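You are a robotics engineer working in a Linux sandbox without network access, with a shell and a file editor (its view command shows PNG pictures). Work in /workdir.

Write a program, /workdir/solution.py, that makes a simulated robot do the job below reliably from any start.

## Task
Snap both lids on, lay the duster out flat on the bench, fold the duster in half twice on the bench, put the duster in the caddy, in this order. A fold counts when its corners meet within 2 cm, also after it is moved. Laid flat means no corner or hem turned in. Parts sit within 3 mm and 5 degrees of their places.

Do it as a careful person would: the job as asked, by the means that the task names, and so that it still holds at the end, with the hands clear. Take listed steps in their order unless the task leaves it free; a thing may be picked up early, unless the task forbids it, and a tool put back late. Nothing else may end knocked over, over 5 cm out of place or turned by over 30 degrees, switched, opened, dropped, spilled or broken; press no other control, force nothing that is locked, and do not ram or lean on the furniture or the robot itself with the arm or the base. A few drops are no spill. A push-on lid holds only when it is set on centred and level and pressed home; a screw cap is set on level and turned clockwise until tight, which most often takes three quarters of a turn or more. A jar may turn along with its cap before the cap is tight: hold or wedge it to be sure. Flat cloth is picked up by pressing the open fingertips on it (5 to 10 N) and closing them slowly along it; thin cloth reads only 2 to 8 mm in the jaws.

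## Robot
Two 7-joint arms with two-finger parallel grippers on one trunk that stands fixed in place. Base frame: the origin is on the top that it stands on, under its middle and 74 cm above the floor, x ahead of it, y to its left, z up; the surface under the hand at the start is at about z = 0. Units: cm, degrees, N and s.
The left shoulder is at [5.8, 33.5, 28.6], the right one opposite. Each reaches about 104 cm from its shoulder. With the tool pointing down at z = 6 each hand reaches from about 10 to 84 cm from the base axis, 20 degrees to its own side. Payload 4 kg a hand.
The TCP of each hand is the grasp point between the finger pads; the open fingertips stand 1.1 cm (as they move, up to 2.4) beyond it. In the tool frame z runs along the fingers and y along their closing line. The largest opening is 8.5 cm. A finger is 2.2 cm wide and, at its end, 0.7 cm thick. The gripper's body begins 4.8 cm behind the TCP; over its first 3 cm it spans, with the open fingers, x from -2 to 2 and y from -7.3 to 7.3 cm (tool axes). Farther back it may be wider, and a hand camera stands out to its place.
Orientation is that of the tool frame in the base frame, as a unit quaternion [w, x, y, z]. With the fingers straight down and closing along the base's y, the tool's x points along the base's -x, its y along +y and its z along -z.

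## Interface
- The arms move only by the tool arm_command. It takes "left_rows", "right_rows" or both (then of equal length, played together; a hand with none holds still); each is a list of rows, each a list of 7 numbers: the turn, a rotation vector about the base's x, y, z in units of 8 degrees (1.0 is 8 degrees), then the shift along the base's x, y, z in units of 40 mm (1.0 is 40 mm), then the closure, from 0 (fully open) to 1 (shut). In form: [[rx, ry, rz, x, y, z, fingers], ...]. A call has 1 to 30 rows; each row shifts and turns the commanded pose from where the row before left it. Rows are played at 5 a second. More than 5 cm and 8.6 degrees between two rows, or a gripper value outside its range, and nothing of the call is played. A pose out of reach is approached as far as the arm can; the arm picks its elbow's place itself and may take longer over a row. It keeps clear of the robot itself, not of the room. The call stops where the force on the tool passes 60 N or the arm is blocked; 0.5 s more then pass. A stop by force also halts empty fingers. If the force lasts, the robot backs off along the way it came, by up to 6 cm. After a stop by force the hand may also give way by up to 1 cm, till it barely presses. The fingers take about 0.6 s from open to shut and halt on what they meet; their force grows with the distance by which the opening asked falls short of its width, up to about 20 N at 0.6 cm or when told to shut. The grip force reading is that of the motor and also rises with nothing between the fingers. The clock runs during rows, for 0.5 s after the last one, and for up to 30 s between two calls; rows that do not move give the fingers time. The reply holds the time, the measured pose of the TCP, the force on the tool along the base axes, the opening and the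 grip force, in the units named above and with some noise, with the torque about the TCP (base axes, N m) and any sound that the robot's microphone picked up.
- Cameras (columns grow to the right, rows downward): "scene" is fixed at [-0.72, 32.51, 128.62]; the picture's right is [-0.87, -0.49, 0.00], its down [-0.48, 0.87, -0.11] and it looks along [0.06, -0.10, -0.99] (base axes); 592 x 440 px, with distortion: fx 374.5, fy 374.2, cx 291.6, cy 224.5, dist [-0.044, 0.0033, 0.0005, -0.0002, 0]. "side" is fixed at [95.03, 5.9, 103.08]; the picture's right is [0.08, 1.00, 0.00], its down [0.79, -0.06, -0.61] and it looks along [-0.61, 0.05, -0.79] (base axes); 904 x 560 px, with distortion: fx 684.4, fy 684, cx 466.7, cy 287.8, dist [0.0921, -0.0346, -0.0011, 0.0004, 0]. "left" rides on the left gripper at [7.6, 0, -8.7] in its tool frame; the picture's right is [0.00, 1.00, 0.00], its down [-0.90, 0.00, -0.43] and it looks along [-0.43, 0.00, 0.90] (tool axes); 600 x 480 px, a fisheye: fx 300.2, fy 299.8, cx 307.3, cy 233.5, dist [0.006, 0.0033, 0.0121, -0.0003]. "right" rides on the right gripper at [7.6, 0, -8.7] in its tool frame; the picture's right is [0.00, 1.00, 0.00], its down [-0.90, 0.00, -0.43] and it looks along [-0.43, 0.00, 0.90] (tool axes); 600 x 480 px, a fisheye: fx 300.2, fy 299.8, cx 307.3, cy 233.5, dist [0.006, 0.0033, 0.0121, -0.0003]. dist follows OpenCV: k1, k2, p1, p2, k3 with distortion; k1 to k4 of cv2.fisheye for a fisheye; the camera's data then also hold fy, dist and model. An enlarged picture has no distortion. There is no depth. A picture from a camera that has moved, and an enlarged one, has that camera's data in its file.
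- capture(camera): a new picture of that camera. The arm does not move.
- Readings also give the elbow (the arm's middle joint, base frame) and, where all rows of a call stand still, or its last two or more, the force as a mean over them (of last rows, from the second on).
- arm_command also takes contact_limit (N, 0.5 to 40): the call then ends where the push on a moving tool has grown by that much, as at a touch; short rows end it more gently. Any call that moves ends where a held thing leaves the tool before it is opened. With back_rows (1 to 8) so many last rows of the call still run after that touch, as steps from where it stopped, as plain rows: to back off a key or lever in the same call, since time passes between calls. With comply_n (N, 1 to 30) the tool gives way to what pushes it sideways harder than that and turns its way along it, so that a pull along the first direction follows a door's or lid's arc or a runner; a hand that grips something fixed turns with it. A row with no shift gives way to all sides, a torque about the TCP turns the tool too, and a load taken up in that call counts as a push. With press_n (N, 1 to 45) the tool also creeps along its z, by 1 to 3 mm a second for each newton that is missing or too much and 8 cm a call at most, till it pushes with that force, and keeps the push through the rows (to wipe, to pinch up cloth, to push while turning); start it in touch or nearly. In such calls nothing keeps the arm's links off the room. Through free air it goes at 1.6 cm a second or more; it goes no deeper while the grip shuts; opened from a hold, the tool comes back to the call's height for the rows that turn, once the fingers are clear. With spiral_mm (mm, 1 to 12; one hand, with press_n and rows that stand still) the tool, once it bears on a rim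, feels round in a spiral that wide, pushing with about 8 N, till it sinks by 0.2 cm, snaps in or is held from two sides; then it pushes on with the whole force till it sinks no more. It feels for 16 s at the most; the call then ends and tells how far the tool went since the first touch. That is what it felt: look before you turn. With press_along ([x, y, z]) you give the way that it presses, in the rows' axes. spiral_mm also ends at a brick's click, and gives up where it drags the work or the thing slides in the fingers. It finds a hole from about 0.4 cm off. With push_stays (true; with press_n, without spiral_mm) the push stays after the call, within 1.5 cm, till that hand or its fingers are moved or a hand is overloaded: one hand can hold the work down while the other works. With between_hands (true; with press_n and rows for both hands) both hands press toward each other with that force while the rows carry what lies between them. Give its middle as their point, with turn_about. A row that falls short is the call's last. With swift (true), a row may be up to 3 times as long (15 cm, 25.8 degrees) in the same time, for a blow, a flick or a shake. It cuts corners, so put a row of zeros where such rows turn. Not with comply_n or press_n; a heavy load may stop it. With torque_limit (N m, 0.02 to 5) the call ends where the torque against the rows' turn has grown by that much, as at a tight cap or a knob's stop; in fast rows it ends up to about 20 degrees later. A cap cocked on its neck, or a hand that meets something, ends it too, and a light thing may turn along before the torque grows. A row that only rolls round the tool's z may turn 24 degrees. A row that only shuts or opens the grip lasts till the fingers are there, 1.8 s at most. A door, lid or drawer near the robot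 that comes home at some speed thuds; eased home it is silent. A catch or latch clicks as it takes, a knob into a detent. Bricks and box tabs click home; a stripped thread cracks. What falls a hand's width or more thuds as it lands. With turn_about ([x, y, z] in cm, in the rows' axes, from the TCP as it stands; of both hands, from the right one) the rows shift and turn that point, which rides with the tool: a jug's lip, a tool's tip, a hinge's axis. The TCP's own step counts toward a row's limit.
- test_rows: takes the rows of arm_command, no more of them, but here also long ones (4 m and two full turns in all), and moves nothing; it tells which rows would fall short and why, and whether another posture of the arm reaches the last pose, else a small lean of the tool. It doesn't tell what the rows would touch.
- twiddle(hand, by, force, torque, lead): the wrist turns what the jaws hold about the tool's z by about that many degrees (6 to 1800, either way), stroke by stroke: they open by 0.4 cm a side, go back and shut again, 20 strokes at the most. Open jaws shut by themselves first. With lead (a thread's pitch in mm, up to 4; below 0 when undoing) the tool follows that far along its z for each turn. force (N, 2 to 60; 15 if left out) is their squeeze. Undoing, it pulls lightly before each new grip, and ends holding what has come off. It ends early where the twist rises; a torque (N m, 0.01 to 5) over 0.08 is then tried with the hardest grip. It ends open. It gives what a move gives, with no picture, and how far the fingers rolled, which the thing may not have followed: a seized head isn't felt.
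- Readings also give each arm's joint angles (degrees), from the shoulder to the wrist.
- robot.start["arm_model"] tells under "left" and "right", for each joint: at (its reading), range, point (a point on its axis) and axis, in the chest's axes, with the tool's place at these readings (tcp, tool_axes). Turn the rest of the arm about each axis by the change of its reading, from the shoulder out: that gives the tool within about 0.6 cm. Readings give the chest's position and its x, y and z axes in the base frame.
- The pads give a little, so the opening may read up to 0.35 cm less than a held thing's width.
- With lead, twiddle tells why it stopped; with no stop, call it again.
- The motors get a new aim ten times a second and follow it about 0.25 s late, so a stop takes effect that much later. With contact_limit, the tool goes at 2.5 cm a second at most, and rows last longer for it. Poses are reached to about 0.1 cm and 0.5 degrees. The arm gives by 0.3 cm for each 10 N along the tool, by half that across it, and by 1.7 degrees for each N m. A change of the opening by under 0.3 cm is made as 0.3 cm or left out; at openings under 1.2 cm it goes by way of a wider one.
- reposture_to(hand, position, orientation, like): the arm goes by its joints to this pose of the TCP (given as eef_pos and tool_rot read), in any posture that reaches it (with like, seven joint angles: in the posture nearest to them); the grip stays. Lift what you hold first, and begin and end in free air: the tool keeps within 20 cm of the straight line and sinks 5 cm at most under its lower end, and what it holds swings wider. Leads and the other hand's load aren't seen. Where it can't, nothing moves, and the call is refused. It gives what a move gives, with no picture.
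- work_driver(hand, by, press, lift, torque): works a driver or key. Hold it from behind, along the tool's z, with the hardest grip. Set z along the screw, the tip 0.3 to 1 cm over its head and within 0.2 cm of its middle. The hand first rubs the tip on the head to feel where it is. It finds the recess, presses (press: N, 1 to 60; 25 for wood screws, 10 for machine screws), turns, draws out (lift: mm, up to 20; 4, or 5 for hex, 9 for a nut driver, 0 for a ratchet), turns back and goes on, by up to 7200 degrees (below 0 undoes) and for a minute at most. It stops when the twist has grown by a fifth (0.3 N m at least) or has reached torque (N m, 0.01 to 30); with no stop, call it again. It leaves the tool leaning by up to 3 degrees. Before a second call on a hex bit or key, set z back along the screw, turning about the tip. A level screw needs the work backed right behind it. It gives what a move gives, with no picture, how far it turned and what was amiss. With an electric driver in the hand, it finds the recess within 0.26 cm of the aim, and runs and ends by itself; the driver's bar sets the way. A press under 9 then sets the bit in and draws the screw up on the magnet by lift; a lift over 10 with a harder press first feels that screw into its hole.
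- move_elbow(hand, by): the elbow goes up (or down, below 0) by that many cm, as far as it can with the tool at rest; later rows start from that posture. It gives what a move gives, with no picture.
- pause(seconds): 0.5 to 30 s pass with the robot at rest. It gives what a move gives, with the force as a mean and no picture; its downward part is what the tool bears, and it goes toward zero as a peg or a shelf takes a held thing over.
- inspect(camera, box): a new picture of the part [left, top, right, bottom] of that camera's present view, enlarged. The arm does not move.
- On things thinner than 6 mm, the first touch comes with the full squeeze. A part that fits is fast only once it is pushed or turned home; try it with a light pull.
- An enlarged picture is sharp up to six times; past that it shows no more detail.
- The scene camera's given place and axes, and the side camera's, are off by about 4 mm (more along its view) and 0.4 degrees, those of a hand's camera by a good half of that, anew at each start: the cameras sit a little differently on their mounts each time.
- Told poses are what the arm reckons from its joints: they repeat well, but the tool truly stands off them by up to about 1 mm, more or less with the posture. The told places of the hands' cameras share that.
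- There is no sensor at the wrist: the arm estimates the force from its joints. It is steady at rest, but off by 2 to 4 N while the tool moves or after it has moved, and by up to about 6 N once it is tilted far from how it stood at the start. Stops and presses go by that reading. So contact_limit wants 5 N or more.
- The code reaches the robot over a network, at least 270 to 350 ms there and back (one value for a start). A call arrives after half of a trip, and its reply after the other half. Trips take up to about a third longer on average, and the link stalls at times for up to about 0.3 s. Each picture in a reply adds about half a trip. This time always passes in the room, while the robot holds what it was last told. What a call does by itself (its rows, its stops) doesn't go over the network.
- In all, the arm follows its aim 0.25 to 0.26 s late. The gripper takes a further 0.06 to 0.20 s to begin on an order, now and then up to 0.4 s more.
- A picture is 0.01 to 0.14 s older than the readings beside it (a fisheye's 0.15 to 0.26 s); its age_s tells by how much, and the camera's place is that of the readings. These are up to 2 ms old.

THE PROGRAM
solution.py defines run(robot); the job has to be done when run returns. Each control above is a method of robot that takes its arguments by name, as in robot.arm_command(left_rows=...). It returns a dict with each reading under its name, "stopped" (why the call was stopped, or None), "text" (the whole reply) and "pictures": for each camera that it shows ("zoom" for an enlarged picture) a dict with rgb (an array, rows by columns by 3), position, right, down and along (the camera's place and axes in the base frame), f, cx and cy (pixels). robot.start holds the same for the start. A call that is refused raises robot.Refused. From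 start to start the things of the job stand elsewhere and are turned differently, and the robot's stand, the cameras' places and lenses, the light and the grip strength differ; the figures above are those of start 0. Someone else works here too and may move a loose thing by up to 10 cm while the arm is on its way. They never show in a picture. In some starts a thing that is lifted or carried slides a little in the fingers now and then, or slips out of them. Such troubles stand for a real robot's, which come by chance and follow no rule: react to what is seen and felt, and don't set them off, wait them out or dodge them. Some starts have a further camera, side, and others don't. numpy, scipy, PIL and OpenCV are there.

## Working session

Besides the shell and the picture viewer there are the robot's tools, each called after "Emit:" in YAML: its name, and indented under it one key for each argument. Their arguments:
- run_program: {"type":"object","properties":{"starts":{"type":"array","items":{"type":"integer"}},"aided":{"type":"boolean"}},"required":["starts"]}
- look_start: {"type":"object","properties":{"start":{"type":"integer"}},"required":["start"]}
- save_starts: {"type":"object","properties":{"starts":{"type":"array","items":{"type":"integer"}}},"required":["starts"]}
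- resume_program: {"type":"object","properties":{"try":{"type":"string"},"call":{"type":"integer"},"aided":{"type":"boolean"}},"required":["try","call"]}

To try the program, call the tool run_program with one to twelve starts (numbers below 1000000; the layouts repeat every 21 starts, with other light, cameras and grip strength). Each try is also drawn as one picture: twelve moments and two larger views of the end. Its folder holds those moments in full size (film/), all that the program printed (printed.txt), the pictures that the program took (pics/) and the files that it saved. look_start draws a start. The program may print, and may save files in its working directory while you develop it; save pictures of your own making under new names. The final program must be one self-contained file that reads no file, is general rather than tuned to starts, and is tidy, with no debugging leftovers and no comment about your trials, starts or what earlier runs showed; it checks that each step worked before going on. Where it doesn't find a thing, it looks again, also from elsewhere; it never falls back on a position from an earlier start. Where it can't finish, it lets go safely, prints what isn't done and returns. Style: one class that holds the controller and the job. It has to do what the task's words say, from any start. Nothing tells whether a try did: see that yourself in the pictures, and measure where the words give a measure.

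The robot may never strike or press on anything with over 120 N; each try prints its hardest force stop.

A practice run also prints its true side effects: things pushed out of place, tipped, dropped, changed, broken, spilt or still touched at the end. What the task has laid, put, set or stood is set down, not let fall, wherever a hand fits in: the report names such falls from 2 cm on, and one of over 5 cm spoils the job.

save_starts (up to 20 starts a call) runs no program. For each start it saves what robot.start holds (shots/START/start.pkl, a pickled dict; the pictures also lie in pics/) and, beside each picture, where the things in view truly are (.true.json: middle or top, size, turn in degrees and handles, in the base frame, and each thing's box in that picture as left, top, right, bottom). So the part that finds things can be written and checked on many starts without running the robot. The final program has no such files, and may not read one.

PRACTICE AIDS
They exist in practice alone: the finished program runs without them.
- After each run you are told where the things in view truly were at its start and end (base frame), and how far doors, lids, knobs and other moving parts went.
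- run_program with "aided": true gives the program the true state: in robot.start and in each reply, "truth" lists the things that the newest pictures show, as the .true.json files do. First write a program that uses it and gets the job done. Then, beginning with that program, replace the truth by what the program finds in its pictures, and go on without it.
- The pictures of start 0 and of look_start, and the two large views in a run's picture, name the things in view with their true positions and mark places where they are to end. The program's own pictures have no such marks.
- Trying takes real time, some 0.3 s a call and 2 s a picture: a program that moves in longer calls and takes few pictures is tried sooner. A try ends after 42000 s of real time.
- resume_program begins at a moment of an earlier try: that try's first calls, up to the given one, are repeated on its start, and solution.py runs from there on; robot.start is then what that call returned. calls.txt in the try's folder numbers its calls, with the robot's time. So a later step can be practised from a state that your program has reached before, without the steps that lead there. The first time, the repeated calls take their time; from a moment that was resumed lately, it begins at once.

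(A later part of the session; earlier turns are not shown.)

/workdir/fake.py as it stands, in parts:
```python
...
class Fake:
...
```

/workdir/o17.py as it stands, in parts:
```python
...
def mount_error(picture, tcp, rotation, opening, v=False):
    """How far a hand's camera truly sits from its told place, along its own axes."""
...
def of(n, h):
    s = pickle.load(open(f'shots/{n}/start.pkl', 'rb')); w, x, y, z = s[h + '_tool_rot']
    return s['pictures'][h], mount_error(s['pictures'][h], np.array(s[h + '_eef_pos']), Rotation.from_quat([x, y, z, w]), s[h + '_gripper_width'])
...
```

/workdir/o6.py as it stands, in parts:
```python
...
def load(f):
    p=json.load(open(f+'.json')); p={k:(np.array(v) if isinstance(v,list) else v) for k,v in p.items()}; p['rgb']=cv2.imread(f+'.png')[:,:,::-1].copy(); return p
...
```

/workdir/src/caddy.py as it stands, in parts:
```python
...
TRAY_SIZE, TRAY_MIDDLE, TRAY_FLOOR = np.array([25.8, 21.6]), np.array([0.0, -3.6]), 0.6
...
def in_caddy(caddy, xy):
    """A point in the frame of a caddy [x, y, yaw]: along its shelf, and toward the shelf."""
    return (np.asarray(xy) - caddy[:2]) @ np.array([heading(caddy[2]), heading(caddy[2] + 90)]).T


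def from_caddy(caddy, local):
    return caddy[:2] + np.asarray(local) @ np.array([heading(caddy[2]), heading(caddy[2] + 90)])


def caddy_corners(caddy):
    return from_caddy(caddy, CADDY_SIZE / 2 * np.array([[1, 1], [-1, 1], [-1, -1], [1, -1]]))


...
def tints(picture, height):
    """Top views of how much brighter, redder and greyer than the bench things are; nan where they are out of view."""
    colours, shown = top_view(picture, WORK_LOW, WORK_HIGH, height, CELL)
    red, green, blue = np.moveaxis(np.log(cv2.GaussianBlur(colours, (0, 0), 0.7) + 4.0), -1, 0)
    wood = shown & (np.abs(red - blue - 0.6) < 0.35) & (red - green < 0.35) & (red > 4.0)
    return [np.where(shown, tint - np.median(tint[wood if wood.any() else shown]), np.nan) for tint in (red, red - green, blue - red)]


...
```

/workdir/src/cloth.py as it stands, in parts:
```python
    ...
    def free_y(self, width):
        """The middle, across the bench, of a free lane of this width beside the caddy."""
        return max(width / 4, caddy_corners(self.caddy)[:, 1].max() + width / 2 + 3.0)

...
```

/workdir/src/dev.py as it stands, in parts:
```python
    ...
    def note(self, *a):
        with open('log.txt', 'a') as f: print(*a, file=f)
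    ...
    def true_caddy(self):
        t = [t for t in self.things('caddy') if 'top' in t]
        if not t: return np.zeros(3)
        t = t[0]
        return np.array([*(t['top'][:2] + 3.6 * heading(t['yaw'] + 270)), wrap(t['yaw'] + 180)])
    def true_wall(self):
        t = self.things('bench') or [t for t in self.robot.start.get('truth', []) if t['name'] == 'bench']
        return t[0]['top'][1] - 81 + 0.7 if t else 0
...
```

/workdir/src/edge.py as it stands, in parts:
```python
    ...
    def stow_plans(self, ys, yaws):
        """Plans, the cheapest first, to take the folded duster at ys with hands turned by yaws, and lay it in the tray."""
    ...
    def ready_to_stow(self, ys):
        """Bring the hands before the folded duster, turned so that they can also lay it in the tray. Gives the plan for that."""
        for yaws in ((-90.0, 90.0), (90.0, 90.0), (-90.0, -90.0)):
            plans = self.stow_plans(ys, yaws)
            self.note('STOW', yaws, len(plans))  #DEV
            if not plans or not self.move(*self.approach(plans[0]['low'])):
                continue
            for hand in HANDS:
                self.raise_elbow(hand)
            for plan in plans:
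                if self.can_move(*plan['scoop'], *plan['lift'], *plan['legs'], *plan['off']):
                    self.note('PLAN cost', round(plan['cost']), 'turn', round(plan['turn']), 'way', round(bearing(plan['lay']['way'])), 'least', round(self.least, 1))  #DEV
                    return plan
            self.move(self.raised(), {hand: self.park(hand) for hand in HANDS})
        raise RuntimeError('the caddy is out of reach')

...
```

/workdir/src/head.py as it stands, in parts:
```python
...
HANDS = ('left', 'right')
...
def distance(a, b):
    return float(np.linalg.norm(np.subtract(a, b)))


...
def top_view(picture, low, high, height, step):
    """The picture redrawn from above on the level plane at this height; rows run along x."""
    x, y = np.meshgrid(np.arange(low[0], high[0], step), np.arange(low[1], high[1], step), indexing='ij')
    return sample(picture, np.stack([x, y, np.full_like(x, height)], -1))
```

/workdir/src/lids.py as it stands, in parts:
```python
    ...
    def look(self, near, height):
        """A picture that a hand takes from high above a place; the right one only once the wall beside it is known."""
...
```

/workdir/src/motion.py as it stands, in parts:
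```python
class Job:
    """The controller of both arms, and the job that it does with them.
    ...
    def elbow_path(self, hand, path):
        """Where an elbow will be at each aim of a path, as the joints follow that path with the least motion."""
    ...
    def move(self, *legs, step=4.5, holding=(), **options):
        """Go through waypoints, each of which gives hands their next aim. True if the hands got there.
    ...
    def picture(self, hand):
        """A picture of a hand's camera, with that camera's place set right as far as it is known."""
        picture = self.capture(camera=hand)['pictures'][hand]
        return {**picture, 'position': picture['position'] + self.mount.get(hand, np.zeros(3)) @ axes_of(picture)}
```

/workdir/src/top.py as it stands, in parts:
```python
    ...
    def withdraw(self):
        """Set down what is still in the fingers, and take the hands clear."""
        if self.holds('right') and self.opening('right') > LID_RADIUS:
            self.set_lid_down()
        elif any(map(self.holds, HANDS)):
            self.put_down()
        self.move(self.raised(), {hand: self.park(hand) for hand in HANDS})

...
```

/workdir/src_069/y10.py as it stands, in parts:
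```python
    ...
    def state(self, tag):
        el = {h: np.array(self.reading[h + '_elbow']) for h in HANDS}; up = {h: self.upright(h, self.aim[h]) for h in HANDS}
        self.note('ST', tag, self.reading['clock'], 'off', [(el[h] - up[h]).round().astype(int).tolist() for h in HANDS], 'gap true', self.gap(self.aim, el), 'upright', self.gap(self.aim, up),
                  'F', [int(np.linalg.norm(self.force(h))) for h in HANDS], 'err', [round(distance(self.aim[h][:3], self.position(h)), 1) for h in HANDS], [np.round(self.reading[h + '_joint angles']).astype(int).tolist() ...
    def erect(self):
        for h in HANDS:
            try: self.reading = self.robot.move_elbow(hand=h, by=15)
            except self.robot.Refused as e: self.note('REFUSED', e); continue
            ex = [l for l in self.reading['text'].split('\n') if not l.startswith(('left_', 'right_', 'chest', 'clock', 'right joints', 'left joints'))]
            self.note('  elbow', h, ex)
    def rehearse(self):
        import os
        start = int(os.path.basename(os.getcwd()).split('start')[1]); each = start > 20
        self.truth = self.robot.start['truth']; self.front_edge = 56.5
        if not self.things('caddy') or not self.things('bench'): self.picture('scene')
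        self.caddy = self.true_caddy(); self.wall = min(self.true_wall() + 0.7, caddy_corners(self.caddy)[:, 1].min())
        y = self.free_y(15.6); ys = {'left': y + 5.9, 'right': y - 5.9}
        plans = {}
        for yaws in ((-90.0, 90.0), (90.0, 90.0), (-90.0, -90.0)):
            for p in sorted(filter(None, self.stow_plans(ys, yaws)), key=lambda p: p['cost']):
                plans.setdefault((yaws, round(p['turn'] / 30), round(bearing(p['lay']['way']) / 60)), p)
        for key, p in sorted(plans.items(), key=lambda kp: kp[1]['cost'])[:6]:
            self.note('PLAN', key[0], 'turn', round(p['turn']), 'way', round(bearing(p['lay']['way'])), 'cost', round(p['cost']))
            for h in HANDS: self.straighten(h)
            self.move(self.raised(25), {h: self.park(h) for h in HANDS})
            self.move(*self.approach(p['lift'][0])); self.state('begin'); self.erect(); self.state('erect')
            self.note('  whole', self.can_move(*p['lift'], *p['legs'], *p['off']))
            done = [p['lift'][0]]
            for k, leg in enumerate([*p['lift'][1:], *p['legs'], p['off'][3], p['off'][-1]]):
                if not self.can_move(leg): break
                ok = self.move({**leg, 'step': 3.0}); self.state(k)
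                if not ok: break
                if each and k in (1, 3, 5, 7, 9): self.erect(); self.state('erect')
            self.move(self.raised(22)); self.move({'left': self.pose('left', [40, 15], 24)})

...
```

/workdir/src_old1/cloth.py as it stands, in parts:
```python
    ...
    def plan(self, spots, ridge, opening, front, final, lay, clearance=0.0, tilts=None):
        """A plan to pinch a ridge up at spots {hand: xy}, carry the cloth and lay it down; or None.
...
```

```bash
cd /workdir; python3 - <<'EOF'
def sub(f, a, b):
    s = open('src/' + f).read()
    assert s.count(a) == 1, (f, a, s.count(a))
    open('src/' + f, 'w').write(s.replace(a, b))
sub('edge.py', '''        for yaws in ((-90.0, 90.0), (90.0, 90.0), (-90.0, -90.0)):
            plans = self.stow_plans(ys, yaws)
''', '''        for dearest, yaws in itertools.product((55.0, np.inf), ((-90.0, 90.0), (90.0, 90.0), (-90.0, -90.0))):
            plans = [plan for plan in self.stow_plans(ys, yaws) if plan['cost'] < dearest]
''')
s = open('src/y10.py').read()
s = s[:s.index('    def erect(self)')] + '''    def rehearse(self):
        self.truth = self.robot.start['truth']; self.front_edge = 56.5
        self.mount = {hand: mount_error(self.picture(hand), self.aim[hand]) for hand in HANDS}
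        self.note('MOUNT', {h: v.round(2) for h, v in self.mount.items()})
        import json, os, glob
        n = int(os.path.basename(os.getcwd()).split('start')[1]) % 21
        self.truth = sum(([*(t if isinstance(t, list) else t['things'])] for t in (json.load(open(f)) for f in sorted(glob.glob(f'/workdir/shots/{n}/pics/*.true.json'))[::-1])), [])
        self.truth = self.robot.start['truth'] + self.truth
        self.caddy = self.true_caddy(); self.wall = min(self.true_wall(), caddy_corners(self.caddy)[:, 1].min())
        y = self.free_y(15.6); ys = {'left': y + 5.9, 'right': y - 5.9}
        self.look([48, y], 35)
        p = self.ready_to_stow(ys); self.state('begin')
        for tag, legs in (('lift', [p['scoop'][0], {h: p['scoop'][-1][h] + [0, 0, 6, 0, 0, 0, 0] for h in HANDS}, *p['lift']]), ('lay1', p['legs'][:2]), ('lay2', p['legs'][2:]), ('off', [p['off'][3], p['off'][-1]])):
            paths = self.paths([{**leg, 'step': 3.0} for leg in legs], 4.5, 8.2); pred = {h: self.elbow_path(h, paths[h])[-1] for h in HANDS}
            ok = self.move(*({**leg, 'step': 3.0} for leg in legs)); self.state(tag)
            self.note('RES', tag, ok, 'pred err', [round(distance(pred[h], self.reading[h + '_elbow']), 1) for h in HANDS], 'wall', round(self.reading['right_elbow'][1] - self.wall, 1))
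        self.look(from_caddy(self.caddy, TRAY_MIDDLE), 35)
        self.withdraw()

def run(robot):
    Job(robot).rehearse()
'''
open('src/y10.py', 'w').write(s)
EOF
./mk.sh cloth.py lids.py edge.py top.py y10.py
python3 - <<'EOF'
import sys; sys.path.insert(0,'/workdir')
import os; os.chdir('/workdir')
import pickle, glob, numpy as np, ld, solution as S
from o5t import truth
from o17 import of
for n in (0, 5, 22, 26, 34, 38):
    s = pickle.load(open(f'shots/{n}/start.pkl','rb'))
    import fake
    J = S.Job(fake.Fake(n, []))
    print(n, [(S.mount_error(s['pictures'][h], J.aim[h]).round(2), of(n, h)[1][0].round(2)) for h in S.HANDS])
def bare(p, c, old):
    bright, red, grey = S.tints(p, 0.6 * S.CADDY_TOP)
    b = np.argwhere((bright > -0.5) & ((red if old else np.abs(red)) < 0.1) & (np.abs(grey) < 0.2)) * S.CELL + S.WORK_LOW
    return round((np.abs(S.in_caddy(c, b)) < S.CADDY_SIZE / 2 - 1.0).all(1).sum() * S.CELL ** 2)
for d in sorted(glob.glob('runs/069_start*')):
    n = int(d.split('start')[1]); tr = [l for l in open(d + '/log.txt') if l.startswith('CADDY')][-1]
    c = np.array(tr[tr.rindex('[')+1:tr.rindex(']')].split(), float)
    F = sorted(glob.glob(d + '/pics/*_right.png') + glob.glob(d + '/pics/*_left.png'))[-14:]
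    out = []
    for f in F:
        p = ld.load(f); out.append((bare(p, c, True), bare(p, c, False), bare(p, c + [0, 4, 0], False)))
    print(n, c, out)
EOF
```

```text
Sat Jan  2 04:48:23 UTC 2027
0 [(array([ 0.18,  0.26, -0.67]), array([ 0.18,  0.26, -0.67])), (array([-0.1 ,  0.06,  0.13]), array([-0.1 ,  0.06,  0.13]))]
5 [(array([-0.26, -0.12, -0.38]), array([-0.26, -0.12, -0.38])), (array([ 0.08,  0.  , -0.1 ]), array([ 0.08,  0.  , -0.1 ]))]
22 [(array([ 0.04, -0.02,  0.45]), array([ 0.04, -0.02,  0.45])), (array([-0.02, -0.08,  0.  ]), array([-0.02, -0.08,  0.  ]))]
26 [(array([ 0.04, -0.08,  0.7 ]), array([ 0.04, -0.08,  0.7 ])), (array([-0.06,  0.04, -0.13]), array([-0.06,  0.04, -0.13]))]
34 [(array([ 0.08,  0.02, -0.42]), array([ 0.08,  0.02, -0.42])), (array([0.32, 0.  , 0.45]), array([0.32, 0.  , 0.45]))]
38 [(array([0.38, 0.06, 0.26]), array([0.38, 0.06, 0.26])), (array([-0.04,  0.12,  0.13]), array([-0.04,  0.12,  0.13]))]
21 [ 35.  -25.4  27. ] [(0, 0, 55), (0, 0, 54), (1, 1, 4), (1, 1, 46), (0, 0, 0), (0, 0, 58), (0, 0, 59), (0, 0, 58), (62, 62, 76), (1, 1, 46), (21, 20, 24), (0, 0, 44), (0, 0, 67), (1, 1, 51)]
22 [ 44.1 -20.5  87. ] [(0, 0, 65), (0, 0, 65), (0, 0, 29), (0, 0, 65), (10, 10, 11), (0, 0, 72), (0, 0, 66), (0, 0, 66), (0, 0, 66), (0, 0, 65), (0, 0, 65), (4, 4, 6), (0, 0, 72), (0, 0, 65)]
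25 [ 31.1 -25.  -72. ] [(0, 0, 69), (0, 0, 63), (9, 9, 9), (4, 4, 82), (0, 0, 3), (0, 0, 56), (0, 0, 68), (1, 1, 75), (32, 32, 55), (0, 0, 78), (21, 21, 44), (0, 0, 42), (0, 0, 75), (1, 1, 75)]
26 [ 29.4 -17.  -92. ] [(0, 0, 69), (1, 1, 69), (0, 0, 1), (0, 0, 82), (2, 2, 70), (1, 1, 2), (0, 0, 81), (1, 1, 69), (0, 0, 1), (0, 0, 82), (1, 1, 69), (1, 1, 1), (0, 0, 81), (1, 1, 69)]
27 [ 32.1 -19.7 -28. ] [(4, 4, 25), (0, 0, 0), (0, 0, 61), (0, 0, 54), (0, 0, 57), (7, 7, 12), (4, 4, 24), (17, 17, 28), (0, 0, 38), (0, 0, 61), (0, 0, 51), (23, 23, 42), (6, 6, 87), (7, 7, 84)]
29 [ 33.1 -26.9  48. ] [(8, 8, 25), (0, 0, 0), (0, 0, 41), (0, 0, 61), (0, 0, 61), (27, 27, 56), (3, 3, 18), (11, 11, 18), (0, 0, 25), (0, 0, 69), (0, 0, 49), (4, 4, 64), (2, 2, 77), (2, 2, 80)]
32 [ 30.9 -24.3 172. ] [(0, 0, 72), (0, 0, 0), (0, 0, 71), (0, 0, 53), (1, 1, 60), (29, 29, 8), (0, 0, 73), (12, 12, 13), (0, 0, 48), (0, 0, 60), (1, 1, 60), (35, 35, 104), (0, 0, 78), (0, 0, 79)]
34 [ 31.  -29.9 165. ] [(0, 0, 54), (0, 0, 0), (0, 0, 72), (0, 0, 43), (0, 0, 46), (27, 27, 14), (0, 0, 40), (13, 13, 18), (0, 0, 45), (0, 0, 48), (1, 1, 46), (32, 32, 91), (0, 0, 52), (0, 0, 51)]
35 [  33.3  -34.9 -152. ] [(0, 0, 60), (0, 0, 0), (0, 0, 45), (0, 0, 52), (0, 0, 54), (7, 7, 4), (0, 0, 46), (0, 0, 6), (0, 0, 9), (0, 0, 56), (0, 0, 52), (21, 21, 89), (2, 2, 85), (2, 2, 86)]
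36 [ 31.7 -35.3  78. ] [(0, 0, 47), (0, 0, 43), (0, 0, 44), (0, 0, 43), (0, 0, 44), (0, 0, 44), (0, 0, 0), (1, 1, 45), (0, 0, 49), (0, 0, 47), (0, 0, 45), (0, 0, 0), (1, 1, 46), (0, 0, 47)]
38 [ 33.1 -20.    4. ] [(1, 1, 72), (0, 0, 9), (0, 0, 58), (0, 0, 48), (0, 0, 54), (45, 45, 55), (5, 5, 81), (20, 20, 28), (0, 0, 42), (0, 0, 53), (1, 1, 55), (29, 29, 48), (2, 2, 75), (3, 3, 75)]
41 [ 34.1 -20.3  22. ] [(1, 1, 45), (0, 0, 0), (0, 0, 54), (0, 0, 61), (1, 1, 63), (20, 20, 34), (0, 0, 43), (13, 13, 21), (0, 0, 31), (0, 0, 68), (0, 0, 60), (33, 33, 29), (1, 1, 72), (1, 1, 73)]
```

```bash
cd /workdir; cat > o19.py <<'EOF'
import pickle, glob, numpy as np, ld, solution as S, cv2
rows = []
for n, k in ((21, 8), (38, 5), (38, 11), (32, 11), (41, 11), (25, 8)):
    d = f'runs/069_start{n}'; tr = [l for l in open(d + '/log.txt') if l.startswith('CADDY')][-1]
    c = np.array(tr[tr.rindex('[')+1:tr.rindex(']')].split(), float)
    F = sorted(glob.glob(d + '/pics/*_right.png') + glob.glob(d + '/pics/*_left.png'))[-14:]
    p = ld.load(F[k]); bright, red, grey = S.tints(p, 0.6 * S.CADDY_TOP)
    m = (bright > -0.5) & (np.abs(red) < 0.1) & (np.abs(grey) < 0.2)
    col, _ = S.top_view(p, S.WORK_LOW, S.WORK_HIGH, 0.6 * S.CADDY_TOP, S.CELL); im = np.ascontiguousarray(col.clip(0, 255).astype(np.uint8)[:, :, ::-1])
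    idx = np.argwhere(m); ins = (np.abs(S.in_caddy(c, idx * S.CELL + S.WORK_LOW)) < S.CADDY_SIZE / 2 - 1).all(1); j = tuple(idx[ins].T)
    print(n, F[k], np.round(p['position']), np.median(bright[j]).round(2), np.median(red[j]).round(2), np.median(grey[j]).round(2), np.median(col[j], 0))
    im[j] = (255, 0, 0)
    cv2.polylines(im, [((S.caddy_corners(c) - S.WORK_LOW) / S.CELL)[:, ::-1].astype(np.int32)], True, (0, 255, 0))
    rows.append(np.hstack([cv2.resize(p['rgb'][:, :, ::-1], (375, 300)), cv2.resize(im[:, :520], (403, 300))]))
cv2.imwrite('v/m.png', np.vstack([np.hstack(rows[k:k + 2]) for k in (0, 2, 4)]))
EOF
python3 o19.py
```

```text
21 runs/069_start21/pics/674_left.png [60. 20. 13.] 0.03 0.08 0.01 [172.63672 126.86328  94.19922]
38 runs/069_start38/pics/215_left.png [61. 22. 13.] -0.08 0.08 0.0 [141.14062  99.21875  78.00781]
38 runs/069_start38/pics/245_right.png [ 25. -39.  33.] 0.03 -0.03 0.01 [151.97607 125.60254  94.375  ]
32 runs/069_start32/pics/208_right.png [ 20. -33.  33.] 0.02 -0.03 0.01 [164.08936 136.06055  98.54492]
41 runs/069_start41/pics/293_right.png [ 27. -39.  33.] 0.1 -0.06 0.04 [143.59375 120.64014  89.     ]
25 runs/069_start25/pics/211_left.png [61. 19. 13.] -0.42 0.07 0.06 [107.0957    78.5       63.430664]
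```

View /workdir/v/m.png

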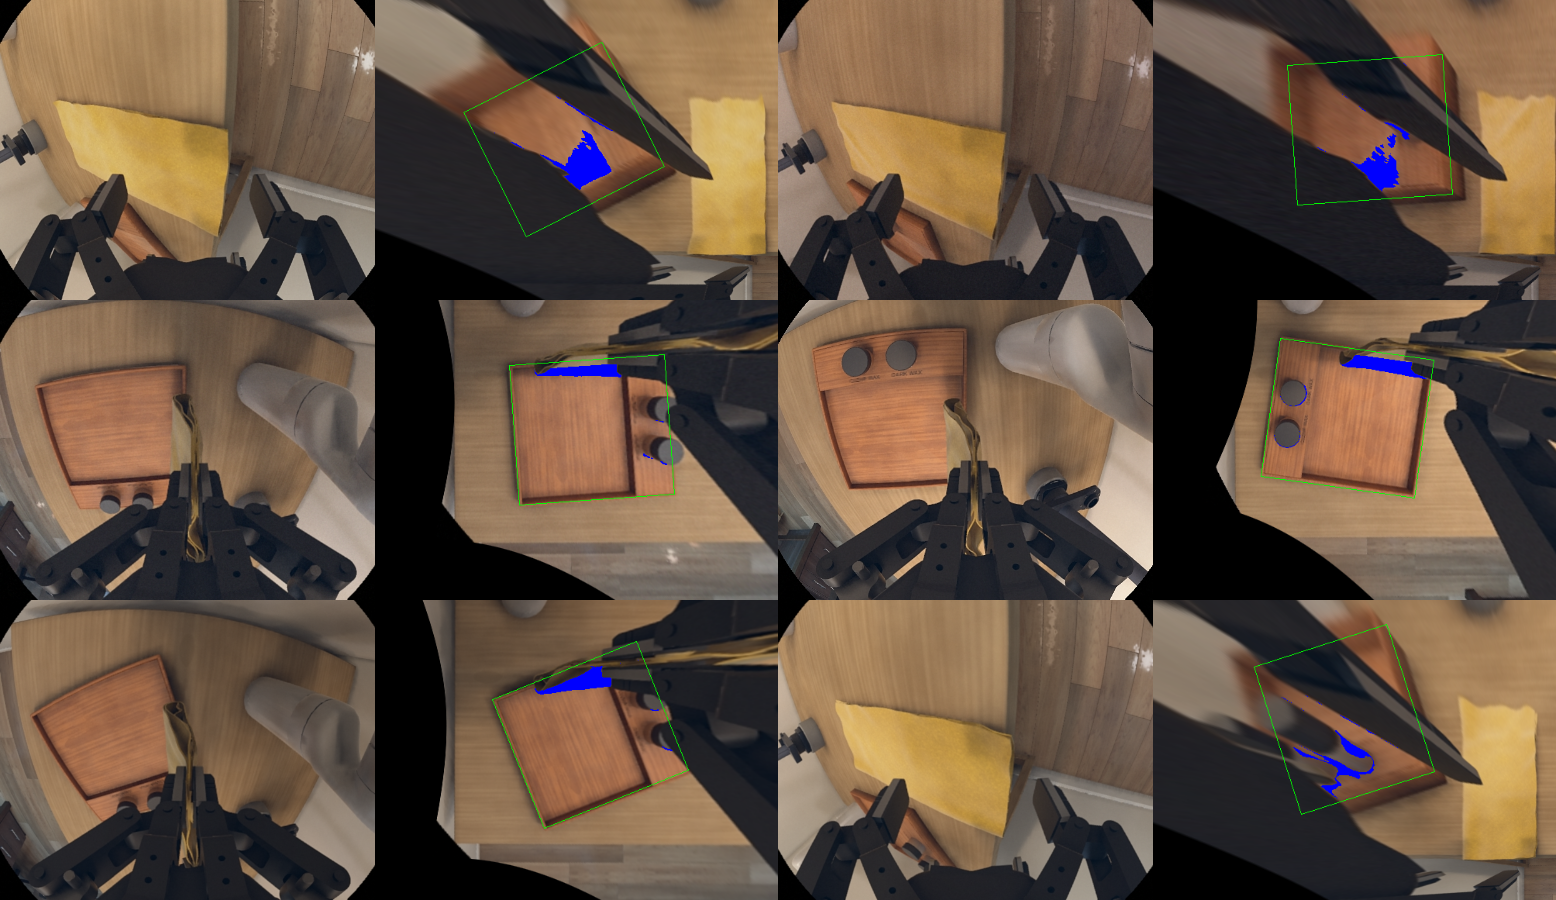

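```bash
cd /workdir; cat > o20.py <<'EOF'
import pickle, glob, numpy as np, ld, solution as S, cv2
from scipy import ndimage
def both(T, c):
    bright, red, grey = T
    b = np.argwhere((bright > -0.5) & (red < 0.1) & (np.abs(grey) < 0.2)) * S.CELL + S.WORK_LOW
    r = np.argwhere(ndimage.binary_opening(red > 0.15, iterations=4)) * S.CELL + S.WORK_LOW
    out = (np.abs(S.in_caddy(c, r)) - S.CADDY_SIZE / 2).max(1)
    return round((np.abs(S.in_caddy(c, b)) < S.CADDY_SIZE / 2 - 1.0).all(1).sum() * S.CELL ** 2), round(((out > 1.5) & (out < 11)).sum() * S.CELL ** 2)
for d in sorted(glob.glob('runs/069_start*')):
    n = int(d.split('start')[1]); tr = [l for l in open(d + '/log.txt') if l.startswith('CADDY')][-1]
    c = np.array(tr[tr.rindex('[')+1:tr.rindex(']')].split(), float)
    F = sorted(glob.glob(d + '/pics/*_right.png') + glob.glob(d + '/pics/*_left.png'))[-30:]
    out = []; sh = []
    for f in F:
        p = ld.load(f)
        if p['position'][2] < 28: continue
        T = S.tints(p, 0.6 * S.CADDY_TOP); out.append(both(T, c))
        if len(out) and f.endswith('right.png'): sh.append([both(T, c + s) for s in ([0, 4, 0], [0, -4, 0], [4, 0, 0], [-4, 0, 0])])
    print(n, c, out, '\n     ', sh[-3:][:1])
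EOF
python3 o20.py
```

```text
21 [ 35.  -25.4  27. ] [(0, 0), (0, 0), (0, 0), (1, 0), (0, 0), (0, 0), (0, 0), (0, 0), (0, 0), (0, 0), (0, 0), (0, 0), (0, 0), (1, 0)] 
      []
22 [ 44.1 -20.5  87. ] [(0, 0), (0, 0), (0, 0), (0, 0), (0, 0), (0, 0), (0, 0), (0, 0), (0, 0), (0, 0), (0, 0), (0, 0), (0, 0), (0, 0), (0, 0), (0, 0), (0, 0), (0, 0), (0, 0), (0, 0), (0, 0), (0, 0), (0, 0), (0, 0), (0, 0), (0, 0)] 
      []
25 [ 31.1 -25.  -72. ] [(11, 0), (12, 0), (7, 0), (4, 0), (0, 0), (0, 0), (0, 0), (0, 0), (0, 0), (0, 0), (0, 0), (0, 0), (0, 0), (1, 0), (0, 0), (1, 0)] 
      [[(87, 55), (67, 52), (76, 55), (78, 24)]]
26 [ 29.4 -17.  -92. ] [(1, 0), (1, 0), (1, 0), (1, 0), (1, 0), (1, 0), (0, 0), (1, 0), (1, 0), (1, 0), (1, 0), (0, 0), (1, 0), (2, 0), (1, 0), (1, 0), (1, 0)] 
      []
27 [ 32.1 -19.7 -28. ] [(11, 0), (8, 0), (0, 0), (0, 0), (0, 0), (0, 0), (0, 0), (0, 0), (0, 0), (0, 0), (0, 0), (0, 0), (0, 0), (23, 0), (6, 0), (7, 0)] 
      [[(42, 53), (67, 12), (74, 10), (65, 60)]]
29 [ 33.1 -26.9  48. ] [(5, 0), (0, 0), (0, 0), (0, 0), (0, 0), (0, 0), (0, 0), (0, 0), (0, 0), (0, 0), (0, 0), (0, 0), (0, 0), (4, 0), (2, 0), (2, 0)] 
      [[(64, 50), (61, 72), (70, 62), (50, 58)]]
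32 [ 30.9 -24.3 172. ] [(9, 0), (4, 0), (0, 0), (0, 0), (0, 0), (0, 0), (0, 0), (0, 0), (0, 0), (0, 0), (1, 0), (0, 0), (1, 0), (35, 0), (0, 0), (0, 0)] 
      [[(104, 60), (80, 49), (93, 25), (79, 60)]]
34 [ 31.  -29.9 165. ] [(10, 0), (4, 0), (0, 0), (0, 0), (2, 0), (0, 0), (0, 0), (0, 0), (0, 0), (0, 0), (0, 0), (0, 0), (1, 0), (32, 0), (0, 0), (0, 0)] 
      [[(91, 67), (67, 56), (59, 19), (99, 92)]]
35 [  33.3  -34.9 -152. ] [(0, 0), (0, 0), (0, 0), (0, 0), (0, 0), (0, 0), (0, 0), (0, 0), (0, 0), (0, 0), (0, 0), (0, 0), (0, 0), (0, 0), (0, 0), (21, 0), (2, 0), (2, 0)] 
      [[(89, 31), (32, 55), (62, 67), (82, 35)]]
36 [ 31.7 -35.3  78. ] [(0, 0), (0, 0), (0, 0), (0, 0), (2, 0), (39, 0), (1, 0), (1, 0), (0, 0), (0, 0), (0, 0), (0, 0), (0, 0), (0, 0), (0, 0), (0, 0), (0, 0), (0, 0)] 
      [[(98, 90), (82, 36), (101, 36), (110, 69)]]
38 [ 33.1 -20.    4. ] [(8, 0), (3, 0), (0, 0), (0, 0), (0, 0), (0, 0), (0, 0), (0, 0), (0, 0), (0, 0), (0, 0), (0, 0), (0, 0), (0, 0), (1, 0), (29, 0), (2, 0), (3, 0)] 
      [[(48, 63), (84, 20), (76, 0), (75, 80)]]
41 [ 34.1 -20.3  22. ] [(1, 0), (0, 0), (0, 0), (0, 0), (0, 0), (0, 0), (0, 0), (0, 0), (0, 0), (0, 0), (0, 0), (0, 0), (0, 0), (0, 0), (1, 0), (0, 0), (0, 0), (33, 0), (1, 0), (1, 0)] 
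      [[(29, 63), (101, 20), (72, 13), (80, 78)]]
```

Emit:
run_program:
  starts: [0,2,4,5,6,8,10,14,15,16,18,11]
  aided: true

```text
start 0: the program ran to its end; ended at 46 s after 16 calls; force stops 0; side effects: none; picture: runs/071_start0/film.png
truly, at the start (base frame, cm): pot lid middle [20.3, -20.7, 3.0], turned 28.0 degrees; pot lid middle [39.1, -10.8, 3.0], turned 28.0 degrees; duster middle [29.8, 3.9, 2.4], its own corners [[34.2, 11.5, 0.1], [39.7, 2.2, 0.1], [26.8, 6.6, 5.6], [25.2, 14.1, 0.1]], 20% lying open; bench top [16.5, 35.0, 0.0], turned -90.0 degrees; caddy top [36.5, -28.7, 0.6], turned -152.0 degrees; yellow plug middle [35.8, 75.5, 2.1], turned 90.0 degrees; yellow lead middle [45.3, 79.3, 1.7]; caddy middle [34.8, -25.5, 2.3], turned 28.0 degrees; yellow plug middle [35.8, 83.0, 2.1], turned 90.0 degrees; red plug middle [35.8, 87.5, 2.1], turned 90.0 degrees; red lead middle [45.3, 91.2, 1.7]; red plug middle [35.8, 95.0, 2.1], turned 90.0 degrees
truly, at the end (base frame, cm): pot lid middle [20.3, -20.7, 3.0], turned 28.0 degrees; pot lid middle [39.1, -10.8, 3.0], turned 28.0 degrees; duster middle [29.8, 3.9, 2.4], its own corners [[34.2, 11.5, 0.1], [39.7, 2.2, 0.1], [26.8, 6.6, 5.6], [25.2, 14.1, 0.1]], 20% lying open; bench top [16.5, 35.0, 0.0], turned -90.0 degrees; caddy top [36.5, -28.7, 0.6], turned -152.0 degrees; caddy middle [34.8, -25.5, 2.3], turned 28.0 degrees; yellow plug middle [35.8, 75.5, 2.1], turned 90.0 degrees; yellow lead middle [45.3, 79.3, 1.7]; yellow plug middle [35.8, 83.0, 2.1], turned 90.0 degrees

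start 2: the program ran to its end; ended at 85 s after 26 calls; force stops 0; side effects: none; picture: runs/071_start2/film.png
truly, at the start (base frame, cm): pot lid middle [38.7, -5.7, 3.0], turned -86.0 degrees; pot lid middle [40.3, -26.9, 3.0], turned -86.0 degrees; duster middle [32.7, 6.8, 2.1], its own corners [[39.1, 8.1, 0.1], [41.6, 0.7, 0.1], [32.8, 8.2, 6.3], [33.0, 16.3, 0.1]], 23% lying open; bench top [16.5, 35.0, 0.0], turned -90.0 degrees; caddy top [24.9, -17.4, 0.6], turned 94.0 degrees; caddy middle [28.5, -17.1, 2.3], turned -86.0 degrees; yellow plug middle [35.8, 75.5, 2.1], turned 90.0 degrees; yellow lead middle [45.3, 79.3, 1.7]; yellow plug middle [35.8, 83.0, 2.1], turned 90.0 degrees; red plug middle [35.8, 87.5, 2.1], turned 90.0 degrees
truly, at the end (base frame, cm): pot lid middle [38.7, -5.7, 3.0], turned -86.0 degrees; pot lid middle [40.3, -26.9, 3.0], turned -86.0 degrees; duster middle [32.7, 6.8, 2.1], its own corners [[39.1, 8.1, 0.1], [41.6, 0.7, 0.1], [32.8, 8.2, 6.3], [33.0, 16.3, 0.1]], 23% lying open; bench top [16.5, 35.0, 0.0], turned -90.0 degrees; caddy top [24.9, -17.4, 0.6], turned 94.0 degrees; caddy middle [28.5, -17.1, 2.3], turned -86.0 degrees; yellow plug middle [35.8, 75.5, 2.1], turned 90.0 degrees; yellow lead middle [45.3, 79.3, 1.7]

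start 4: the program ran to its end; ended at 62 s after 21 calls; force stops 0; side effects: none; picture: runs/071_start4/film.png
truly, at the start (base frame, cm): pot lid middle [38.3, -11.5, 3.0], turned -72.0 degrees; pot lid middle [44.8, -31.7, 3.0], turned -72.0 degrees; duster middle [32.8, 6.6, 1.9], its own corners [[38.2, 8.0, 0.7], [41.5, 0.3, 0.4], [32.2, 10.9, 4.3], [24.5, 13.1, 0.4]], 21% lying open; bench top [16.5, 35.0, 0.0], turned -90.0 degrees; caddy top [27.7, -26.1, 0.6], turned 108.0 degrees; yellow plug middle [35.8, 75.5, 2.1], turned 90.0 degrees; yellow lead middle [45.3, 79.3, 1.7]; caddy middle [31.1, -25.0, 2.3], turned -72.0 degrees; yellow plug middle [35.8, 83.0, 2.1], turned 90.0 degrees; red plug middle [35.8, 87.5, 2.1], turned 90.0 degrees; red lead middle [45.3, 91.2, 1.7]
truly, at the end (base frame, cm): pot lid middle [38.3, -11.5, 3.0], turned -72.0 degrees; pot lid middle [44.8, -31.7, 3.0], turned -72.0 degrees; duster middle [32.8, 6.6, 1.9], its own corners [[38.2, 8.0, 0.7], [41.5, 0.3, 0.4], [32.2, 10.9, 4.3], [24.5, 13.1, 0.4]], 21% lying open; bench top [16.5, 35.0, 0.0], turned -90.0 degrees; caddy top [27.7, -26.1, 0.6], turned 108.0 degrees; caddy middle [31.1, -25.0, 2.3], turned -72.0 degrees; yellow plug middle [35.8, 75.5, 2.1], turned 90.0 degrees; yellow lead middle [45.3, 79.3, 1.7]

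start 5: the program ran to its end; ended at 64 s after 21 calls; force stops 0; side effects: none; picture: runs/071_start5/film.png
truly, at the start (base frame, cm): pot lid middle [40.8, -6.9, 3.0], turned -92.0 degrees; pot lid middle [40.0, -28.1, 3.0], turned -92.0 degrees; duster middle [26.1, 10.9, 2.1], its own corners [[32.4, 15.0, 0.1], [37.2, 9.7, 1.8], [18.9, 11.1, 2.9], [18.5, 18.5, 0.1]], 20% lying open; bench top [16.5, 35.0, 0.0], turned -90.0 degrees; caddy top [25.8, -17.0, 0.6], turned 88.0 degrees; caddy middle [29.4, -17.1, 2.3], turned -92.0 degrees; yellow plug middle [35.8, 75.5, 2.1], turned 90.0 degrees; yellow lead middle [45.3, 79.3, 1.7]; yellow plug middle [35.8, 83.0, 2.1], turned 90.0 degrees; red plug middle [35.8, 87.5, 2.1], turned 90.0 degrees; red lead middle [45.3, 91.2, 1.7]
truly, at the end (base frame, cm): pot lid middle [40.8, -6.9, 3.0], turned -92.0 degrees; pot lid middle [40.0, -28.1, 3.0], turned -92.0 degrees; duster middle [26.1, 10.9, 2.1], its own corners [[32.4, 15.0, 0.1], [37.2, 9.7, 1.8], [18.9, 11.1, 2.9], [18.5, 18.5, 0.1]], 20% lying open; bench top [16.5, 35.0, 0.0], turned -90.0 degrees; caddy top [25.8, -17.0, 0.6], turned 88.0 degrees; caddy middle [29.4, -17.1, 2.3], turned -92.0 degrees; yellow plug middle [35.8, 75.5, 2.1], turned 90.0 degrees; yellow lead middle [45.3, 79.3, 1.7]; yellow plug middle [35.8, 83.0, 2.1], turned 90.0 degrees

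start 6: the program ran to its end; ended at 84 s after 26 calls; force stops 0; side effects: none; picture: runs/071_start6/film.png
truly, at the start (base frame, cm): pot lid middle [27.7, -5.0, 3.0], turned -28.0 degrees; pot lid middle [46.5, -14.9, 3.0], turned -28.0 degrees; duster middle [26.1, 6.4, 2.0], its own corners [[36.5, 10.8, 0.1], [36.4, 1.9, 0.5], [23.7, 10.6, 4.4], [22.5, 14.1, 0.1]], 21% lying open; bench top [16.5, 35.0, 0.0], turned -90.0 degrees; caddy top [30.3, -22.9, 0.6], turned 152.0 degrees; caddy middle [32.0, -19.7, 2.3], turned -28.0 degrees; yellow lead middle [45.3, 79.3, 1.7]; yellow plug middle [35.8, 75.5, 2.1], turned 90.0 degrees; yellow plug middle [35.8, 83.0, 2.1], turned 90.0 degrees; red plug middle [35.8, 87.5, 2.1], turned 90.0 degrees; red lead middle [45.3, 91.2, 1.7]
truly, at the end (base frame, cm): pot lid middle [27.7, -5.0, 3.0], turned -28.0 degrees; pot lid middle [46.5, -14.9, 3.0], turned -28.0 degrees; duster middle [26.1, 6.4, 2.0], its own corners [[36.5, 10.8, 0.1], [36.4, 1.9, 0.5], [23.7, 10.6, 4.4], [22.5, 14.1, 0.1]], 21% lying open; bench top [16.5, 35.0, 0.0], turned -90.0 degrees; caddy top [30.3, -22.9, 0.6], turned 152.0 degrees; caddy middle [32.0, -19.7, 2.3], turned -28.0 degrees; yellow plug middle [35.8, 75.5, 2.1], turned 90.0 degrees; yellow lead middle [45.3, 79.3, 1.7]; yellow plug middle [35.8, 83.0, 2.1], turned 90.0 degrees

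start 8: the program ran to its end; ended at 42 s after 16 calls; force stops 0; side effects: none; picture: runs/071_start8/film.png
truly, at the start (base frame, cm): pot lid middle [17.8, -27.5, 3.0], turned 48.0 degrees; pot lid middle [32.0, -11.7, 3.0], turned 48.0 degrees; duster middle [30.4, 10.8, 1.8], its own corners [[37.6, 19.2, 0.1], [40.7, 9.0, 0.2], [25.1, 11.3, 0.1], [24.3, 20.0, 0.1]], 26% lying open; bench top [16.5, 35.0, 0.0], turned -90.0 degrees; caddy top [35.8, -29.3, 0.6], turned -132.0 degrees; yellow plug middle [35.8, 75.5, 2.1], turned 90.0 degrees; yellow lead middle [45.3, 79.3, 1.7]; yellow plug middle [35.8, 83.0, 2.1], turned 90.0 degrees; red plug middle [35.8, 87.5, 2.1], turned 90.0 degrees; caddy middle [33.1, -26.9, 2.3], turned 48.0 degrees; red lead middle [45.3, 91.2, 1.7]; red plug middle [35.8, 95.0, 2.1], turned 90.0 degrees; listening rig middle [35.5, 94.5, 7.7], turned 90.0 degrees
truly, at the end (base frame, cm): pot lid middle [17.8, -27.5, 3.0], turned 48.0 degrees; pot lid middle [32.0, -11.7, 3.0], turned 48.0 degrees; duster middle [30.4, 10.8, 1.8], its own corners [[37.6, 19.2, 0.1], [40.7, 9.0, 0.2], [25.1, 11.3, 0.1], [24.3, 20.0, 0.1]], 26% lying open; bench top [16.5, 35.0, 0.0], turned -90.0 degrees; caddy top [35.8, -29.3, 0.6], turned -132.0 degrees; caddy middle [33.1, -26.9, 2.3], turned 48.0 degrees; yellow plug middle [35.8, 75.5, 2.1], turned 90.0 degrees; yellow lead middle [45.3, 79.3, 1.7]; yellow plug middle [35.8, 83.0, 2.1], turned 90.0 degrees

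start 10: the program ran to its end; ended at 42 s after 16 calls; force stops 0; side effects: none; picture: runs/071_start10/film.png
truly, at the start (base frame, cm): pot lid middle [18.0, -21.8, 3.0], turned 55.0 degrees; pot lid middle [30.1, -4.4, 3.0], turned 55.0 degrees; duster middle [26.5, 4.6, 2.0], its own corners [[33.1, 10.0, 0.1], [34.8, -0.4, 0.1], [28.0, 7.9, 4.7], [23.2, 13.1, 0.1]], 19% lying open; bench top [16.5, 35.0, 0.0], turned -90.0 degrees; caddy top [36.0, -21.5, 0.6], turned -125.0 degrees; caddy middle [33.1, -19.4, 2.3], turned 55.0 degrees; yellow plug middle [35.8, 75.5, 2.1], turned 90.0 degrees; yellow lead middle [45.3, 79.3, 1.7]; yellow plug middle [35.8, 83.0, 2.1], turned 90.0 degrees
truly, at the end (base frame, cm): pot lid middle [17.9, -21.8, 3.0], turned 55.0 degrees; pot lid middle [30.1, -4.4, 3.0], turned 55.0 degrees; duster middle [26.5, 4.6, 2.0], its own corners [[33.1, 10.0, 0.1], [34.8, -0.4, 0.1], [28.0, 7.9, 4.7], [23.2, 13.1, 0.1]], 19% lying open; bench top [16.5, 35.0, 0.0], turned -90.0 degrees; caddy top [35.9, -21.5, 0.6], turned -125.0 degrees; caddy middle [33.0, -19.4, 2.3], turned 55.0 degrees; yellow plug middle [35.8, 75.5, 2.1], turned 90.0 degrees; yellow lead middle [45.3, 79.3, 1.7]; yellow plug middle [35.8, 83.0, 2.1], turned 90.0 degrees

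start 14: the program ran to its end; ended at 60 s after 18 calls; force stops 0; side effects: none; picture: runs/071_start14/film.png
truly, at the start (base frame, cm): pot lid middle [47.8, -39.7, 3.0], turned -152.0 degrees; pot lid middle [29.0, -49.6, 3.0], turned -152.0 degrees; duster middle [23.5, -3.5, 2.4], its own corners [[29.7, -3.1, 0.1], [31.5, -10.8, 0.9], [20.5, 0.4, 5.5], [27.0, 5.7, 0.1]], 19% lying open; bench top [16.5, 25.0, 0.0], turned -90.0 degrees; caddy top [31.6, -31.7, 0.6], turned 28.0 degrees; caddy middle [33.3, -34.9, 2.3], turned -152.0 degrees
truly, at the end (base frame, cm): pot lid middle [47.8, -39.7, 3.0], turned -152.0 degrees; pot lid middle [29.0, -49.6, 3.0], turned -152.0 degrees; duster middle [23.5, -3.5, 2.4], its own corners [[29.7, -3.1, 0.1], [31.5, -10.8, 0.9], [20.5, 0.4, 5.5], [27.0, 5.7, 0.1]], 19% lying open; bench top [16.5, 25.0, 0.0], turned -90.0 degrees; caddy top [31.6, -31.7, 0.6], turned 28.0 degrees; caddy middle [33.3, -34.9, 2.3], turned -152.0 degrees; yellow plug middle [35.8, 65.5, 2.1], turned 90.0 degrees; yellow lead middle [45.3, 69.3, 1.7]; yellow plug middle [35.8, 73.0, 2.1], turned 90.0 degrees; red plug middle [35.8, 77.5, 2.1], turned 90.0 degrees; red lead middle [45.3, 81.2, 1.7]

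start 15: the program ran to its end; ended at 47 s after 17 calls; force stops 0; side effects: none; picture: runs/071_start15/film.png
truly, at the start (base frame, cm): pot lid middle [18.9, -43.4, 3.0], turned 78.0 degrees; pot lid middle [23.2, -22.6, 3.0], turned 78.0 degrees; duster middle [23.3, -2.2, 1.8], its own corners [[29.4, 1.8, 0.1], [35.1, -3.5, 1.4], [16.6, -3.6, 0.1], [20.7, 4.6, 0.7]], 26% lying open; bench top [16.5, 25.0, 0.0], turned -90.0 degrees; caddy top [35.3, -35.9, 0.6], turned -102.0 degrees; yellow plug middle [35.8, 65.5, 2.1], turned 90.0 degrees; yellow lead middle [45.3, 69.3, 1.7]; yellow plug middle [35.8, 73.0, 2.1], turned 90.0 degrees
truly, at the end (base frame, cm): pot lid middle [18.9, -43.4, 3.0], turned 78.0 degrees; pot lid middle [23.2, -22.6, 3.0], turned 78.0 degrees; duster middle [23.3, -2.2, 1.8], its own corners [[29.4, 1.8, 0.1], [35.1, -3.5, 1.4], [16.6, -3.6, 0.1], [20.7, 4.6, 0.7]], 26% lying open; bench top [16.5, 25.0, 0.0], turned -90.0 degrees; caddy top [35.3, -35.9, 0.6], turned -102.0 degrees; caddy middle [31.8, -35.2, 2.3], turned 78.0 degrees; yellow plug middle [35.8, 65.5, 2.1], turned 90.0 degrees; yellow lead middle [45.3, 69.3, 1.7]; yellow plug middle [35.8, 73.0, 2.1], turned 90.0 degrees; red plug middle [35.8, 77.5, 2.1], turned 90.0 degrees; red lead middle [45.3, 81.2, 1.7]

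start 16: the program ran to its end; ended at 53 s after 18 calls; force stops 0; side effects: none; picture: runs/071_start16/film.png
truly, at the start (base frame, cm): pot lid middle [28.1, -27.6, 3.0], turned 122.0 degrees; pot lid middle [16.7, -9.7, 3.0], turned 122.0 degrees; duster middle [32.0, 10.1, 2.1], its own corners [[38.5, 11.9, 0.1], [41.6, 5.8, 0.4], [22.8, 13.4, 0.1], [28.1, 20.5, 0.1]], 21% lying open; bench top [16.5, 35.0, 0.0], turned -90.0 degrees; caddy top [34.7, -10.8, 0.7], turned -58.0 degrees; caddy middle [31.7, -12.7, 2.4], turned 122.0 degrees
truly, at the end (base frame, cm): pot lid middle [28.1, -27.6, 3.0], turned 122.0 degrees; pot lid middle [16.7, -9.7, 3.0], turned 122.0 degrees; duster middle [32.0, 10.1, 2.1], its own corners [[38.5, 11.9, 0.1], [41.6, 5.8, 0.4], [22.8, 13.4, 0.1], [28.1, 20.5, 0.1]], 21% lying open; bench top [16.5, 35.0, 0.0], turned -90.0 degrees; caddy top [34.7, -10.8, 0.7], turned -58.0 degrees; caddy middle [31.7, -12.7, 2.4], turned 122.0 degrees; yellow plug middle [35.8, 75.5, 2.1], turned 90.0 degrees; yellow lead middle [45.3, 79.3, 1.7]; yellow plug middle [35.8, 83.0, 2.1], turned 90.0 degrees

start 18: the program ran to its end; ended at 82 s after 27 calls; force stops 0; side effects: none; picture: runs/071_start18/film.png
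truly, at the start (base frame, cm): pot lid middle [17.8, -24.4, 3.0], turned 1.0 degrees; pot lid middle [39.0, -24.0, 3.0], turned 1.0 degrees; duster middle [33.7, 0.2, 2.0], its own corners [[38.1, 6.0, 0.1], [44.3, -0.3, 0.2], [26.0, 0.9, 0.2], [25.2, 6.3, 0.1]], 21% lying open; bench top [16.5, 30.0, 0.0], turned -90.0 degrees; caddy top [28.7, -38.8, 0.6], turned -179.0 degrees; yellow plug middle [35.8, 70.5, 2.1], turned 90.0 degrees; yellow lead middle [45.3, 74.3, 1.7]; caddy middle [28.6, -35.2, 2.3], turned 1.0 degrees
truly, at the end (base frame, cm): pot lid middle [17.8, -24.4, 3.0], turned 1.0 degrees; pot lid middle [39.0, -24.0, 3.0], turned 1.0 degrees; duster middle [33.7, 0.2, 2.0], its own corners [[38.1, 6.0, 0.1], [44.3, -0.3, 0.2], [26.0, 0.9, 0.2], [25.2, 6.3, 0.1]], 21% lying open; bench top [16.5, 30.0, 0.0], turned -90.0 degrees; caddy top [28.7, -38.8, 0.6], turned -179.0 degrees; caddy middle [28.6, -35.2, 2.3], turned 1.0 degrees; yellow plug middle [35.8, 70.5, 2.1], turned 90.0 degrees; yellow lead middle [45.3, 74.3, 1.7]; yellow plug middle [35.8, 78.0, 2.1], turned 90.0 degrees; red plug middle [35.8, 82.5, 2.1], turned 90.0 degrees

start 11: the program ran to its end; ended at 43 s after 16 calls; force stops 0; side effects: none; picture: runs/071_start11/film.png
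truly, at the start (base frame, cm): pot lid middle [39.8, -36.8, 3.0], turned 171.0 degrees; pot lid middle [18.8, -33.6, 3.0], turned 171.0 degrees; duster middle [24.1, 7.5, 2.1], its own corners [[30.2, 10.9, 0.1], [34.1, 3.1, 0.1], [24.0, 9.7, 5.5], [22.3, 14.6, 0.1]], 20% lying open; bench top [16.5, 35.0, 0.0], turned -90.0 degrees; caddy top [31.4, -20.7, 0.6], turned -9.0 degrees; yellow plug middle [35.8, 75.5, 2.1], turned 90.0 degrees; yellow lead middle [45.3, 79.3, 1.7]; yellow plug middle [35.8, 83.0, 2.1], turned 90.0 degrees
truly, at the end (base frame, cm): pot lid middle [39.8, -36.8, 3.0], turned 171.0 degrees; pot lid middle [18.8, -33.6, 3.0], turned 171.0 degrees; duster middle [24.1, 7.5, 2.1], its own corners [[30.2, 10.9, 0.1], [34.1, 3.1, 0.1], [24.0, 9.7, 5.5], [22.3, 14.6, 0.1]], 20% lying open; bench top [16.5, 35.0, 0.0], turned -90.0 degrees; caddy top [31.4, -20.7, 0.6], turned -9.0 degrees; caddy middle [30.9, -24.3, 2.3], turned 171.0 degrees; yellow plug middle [35.8, 75.5, 2.1], turned 90.0 degrees; yellow lead middle [45.3, 79.3, 1.7]; yellow plug middle [35.8, 83.0, 2.1], turned 90.0 degrees
```

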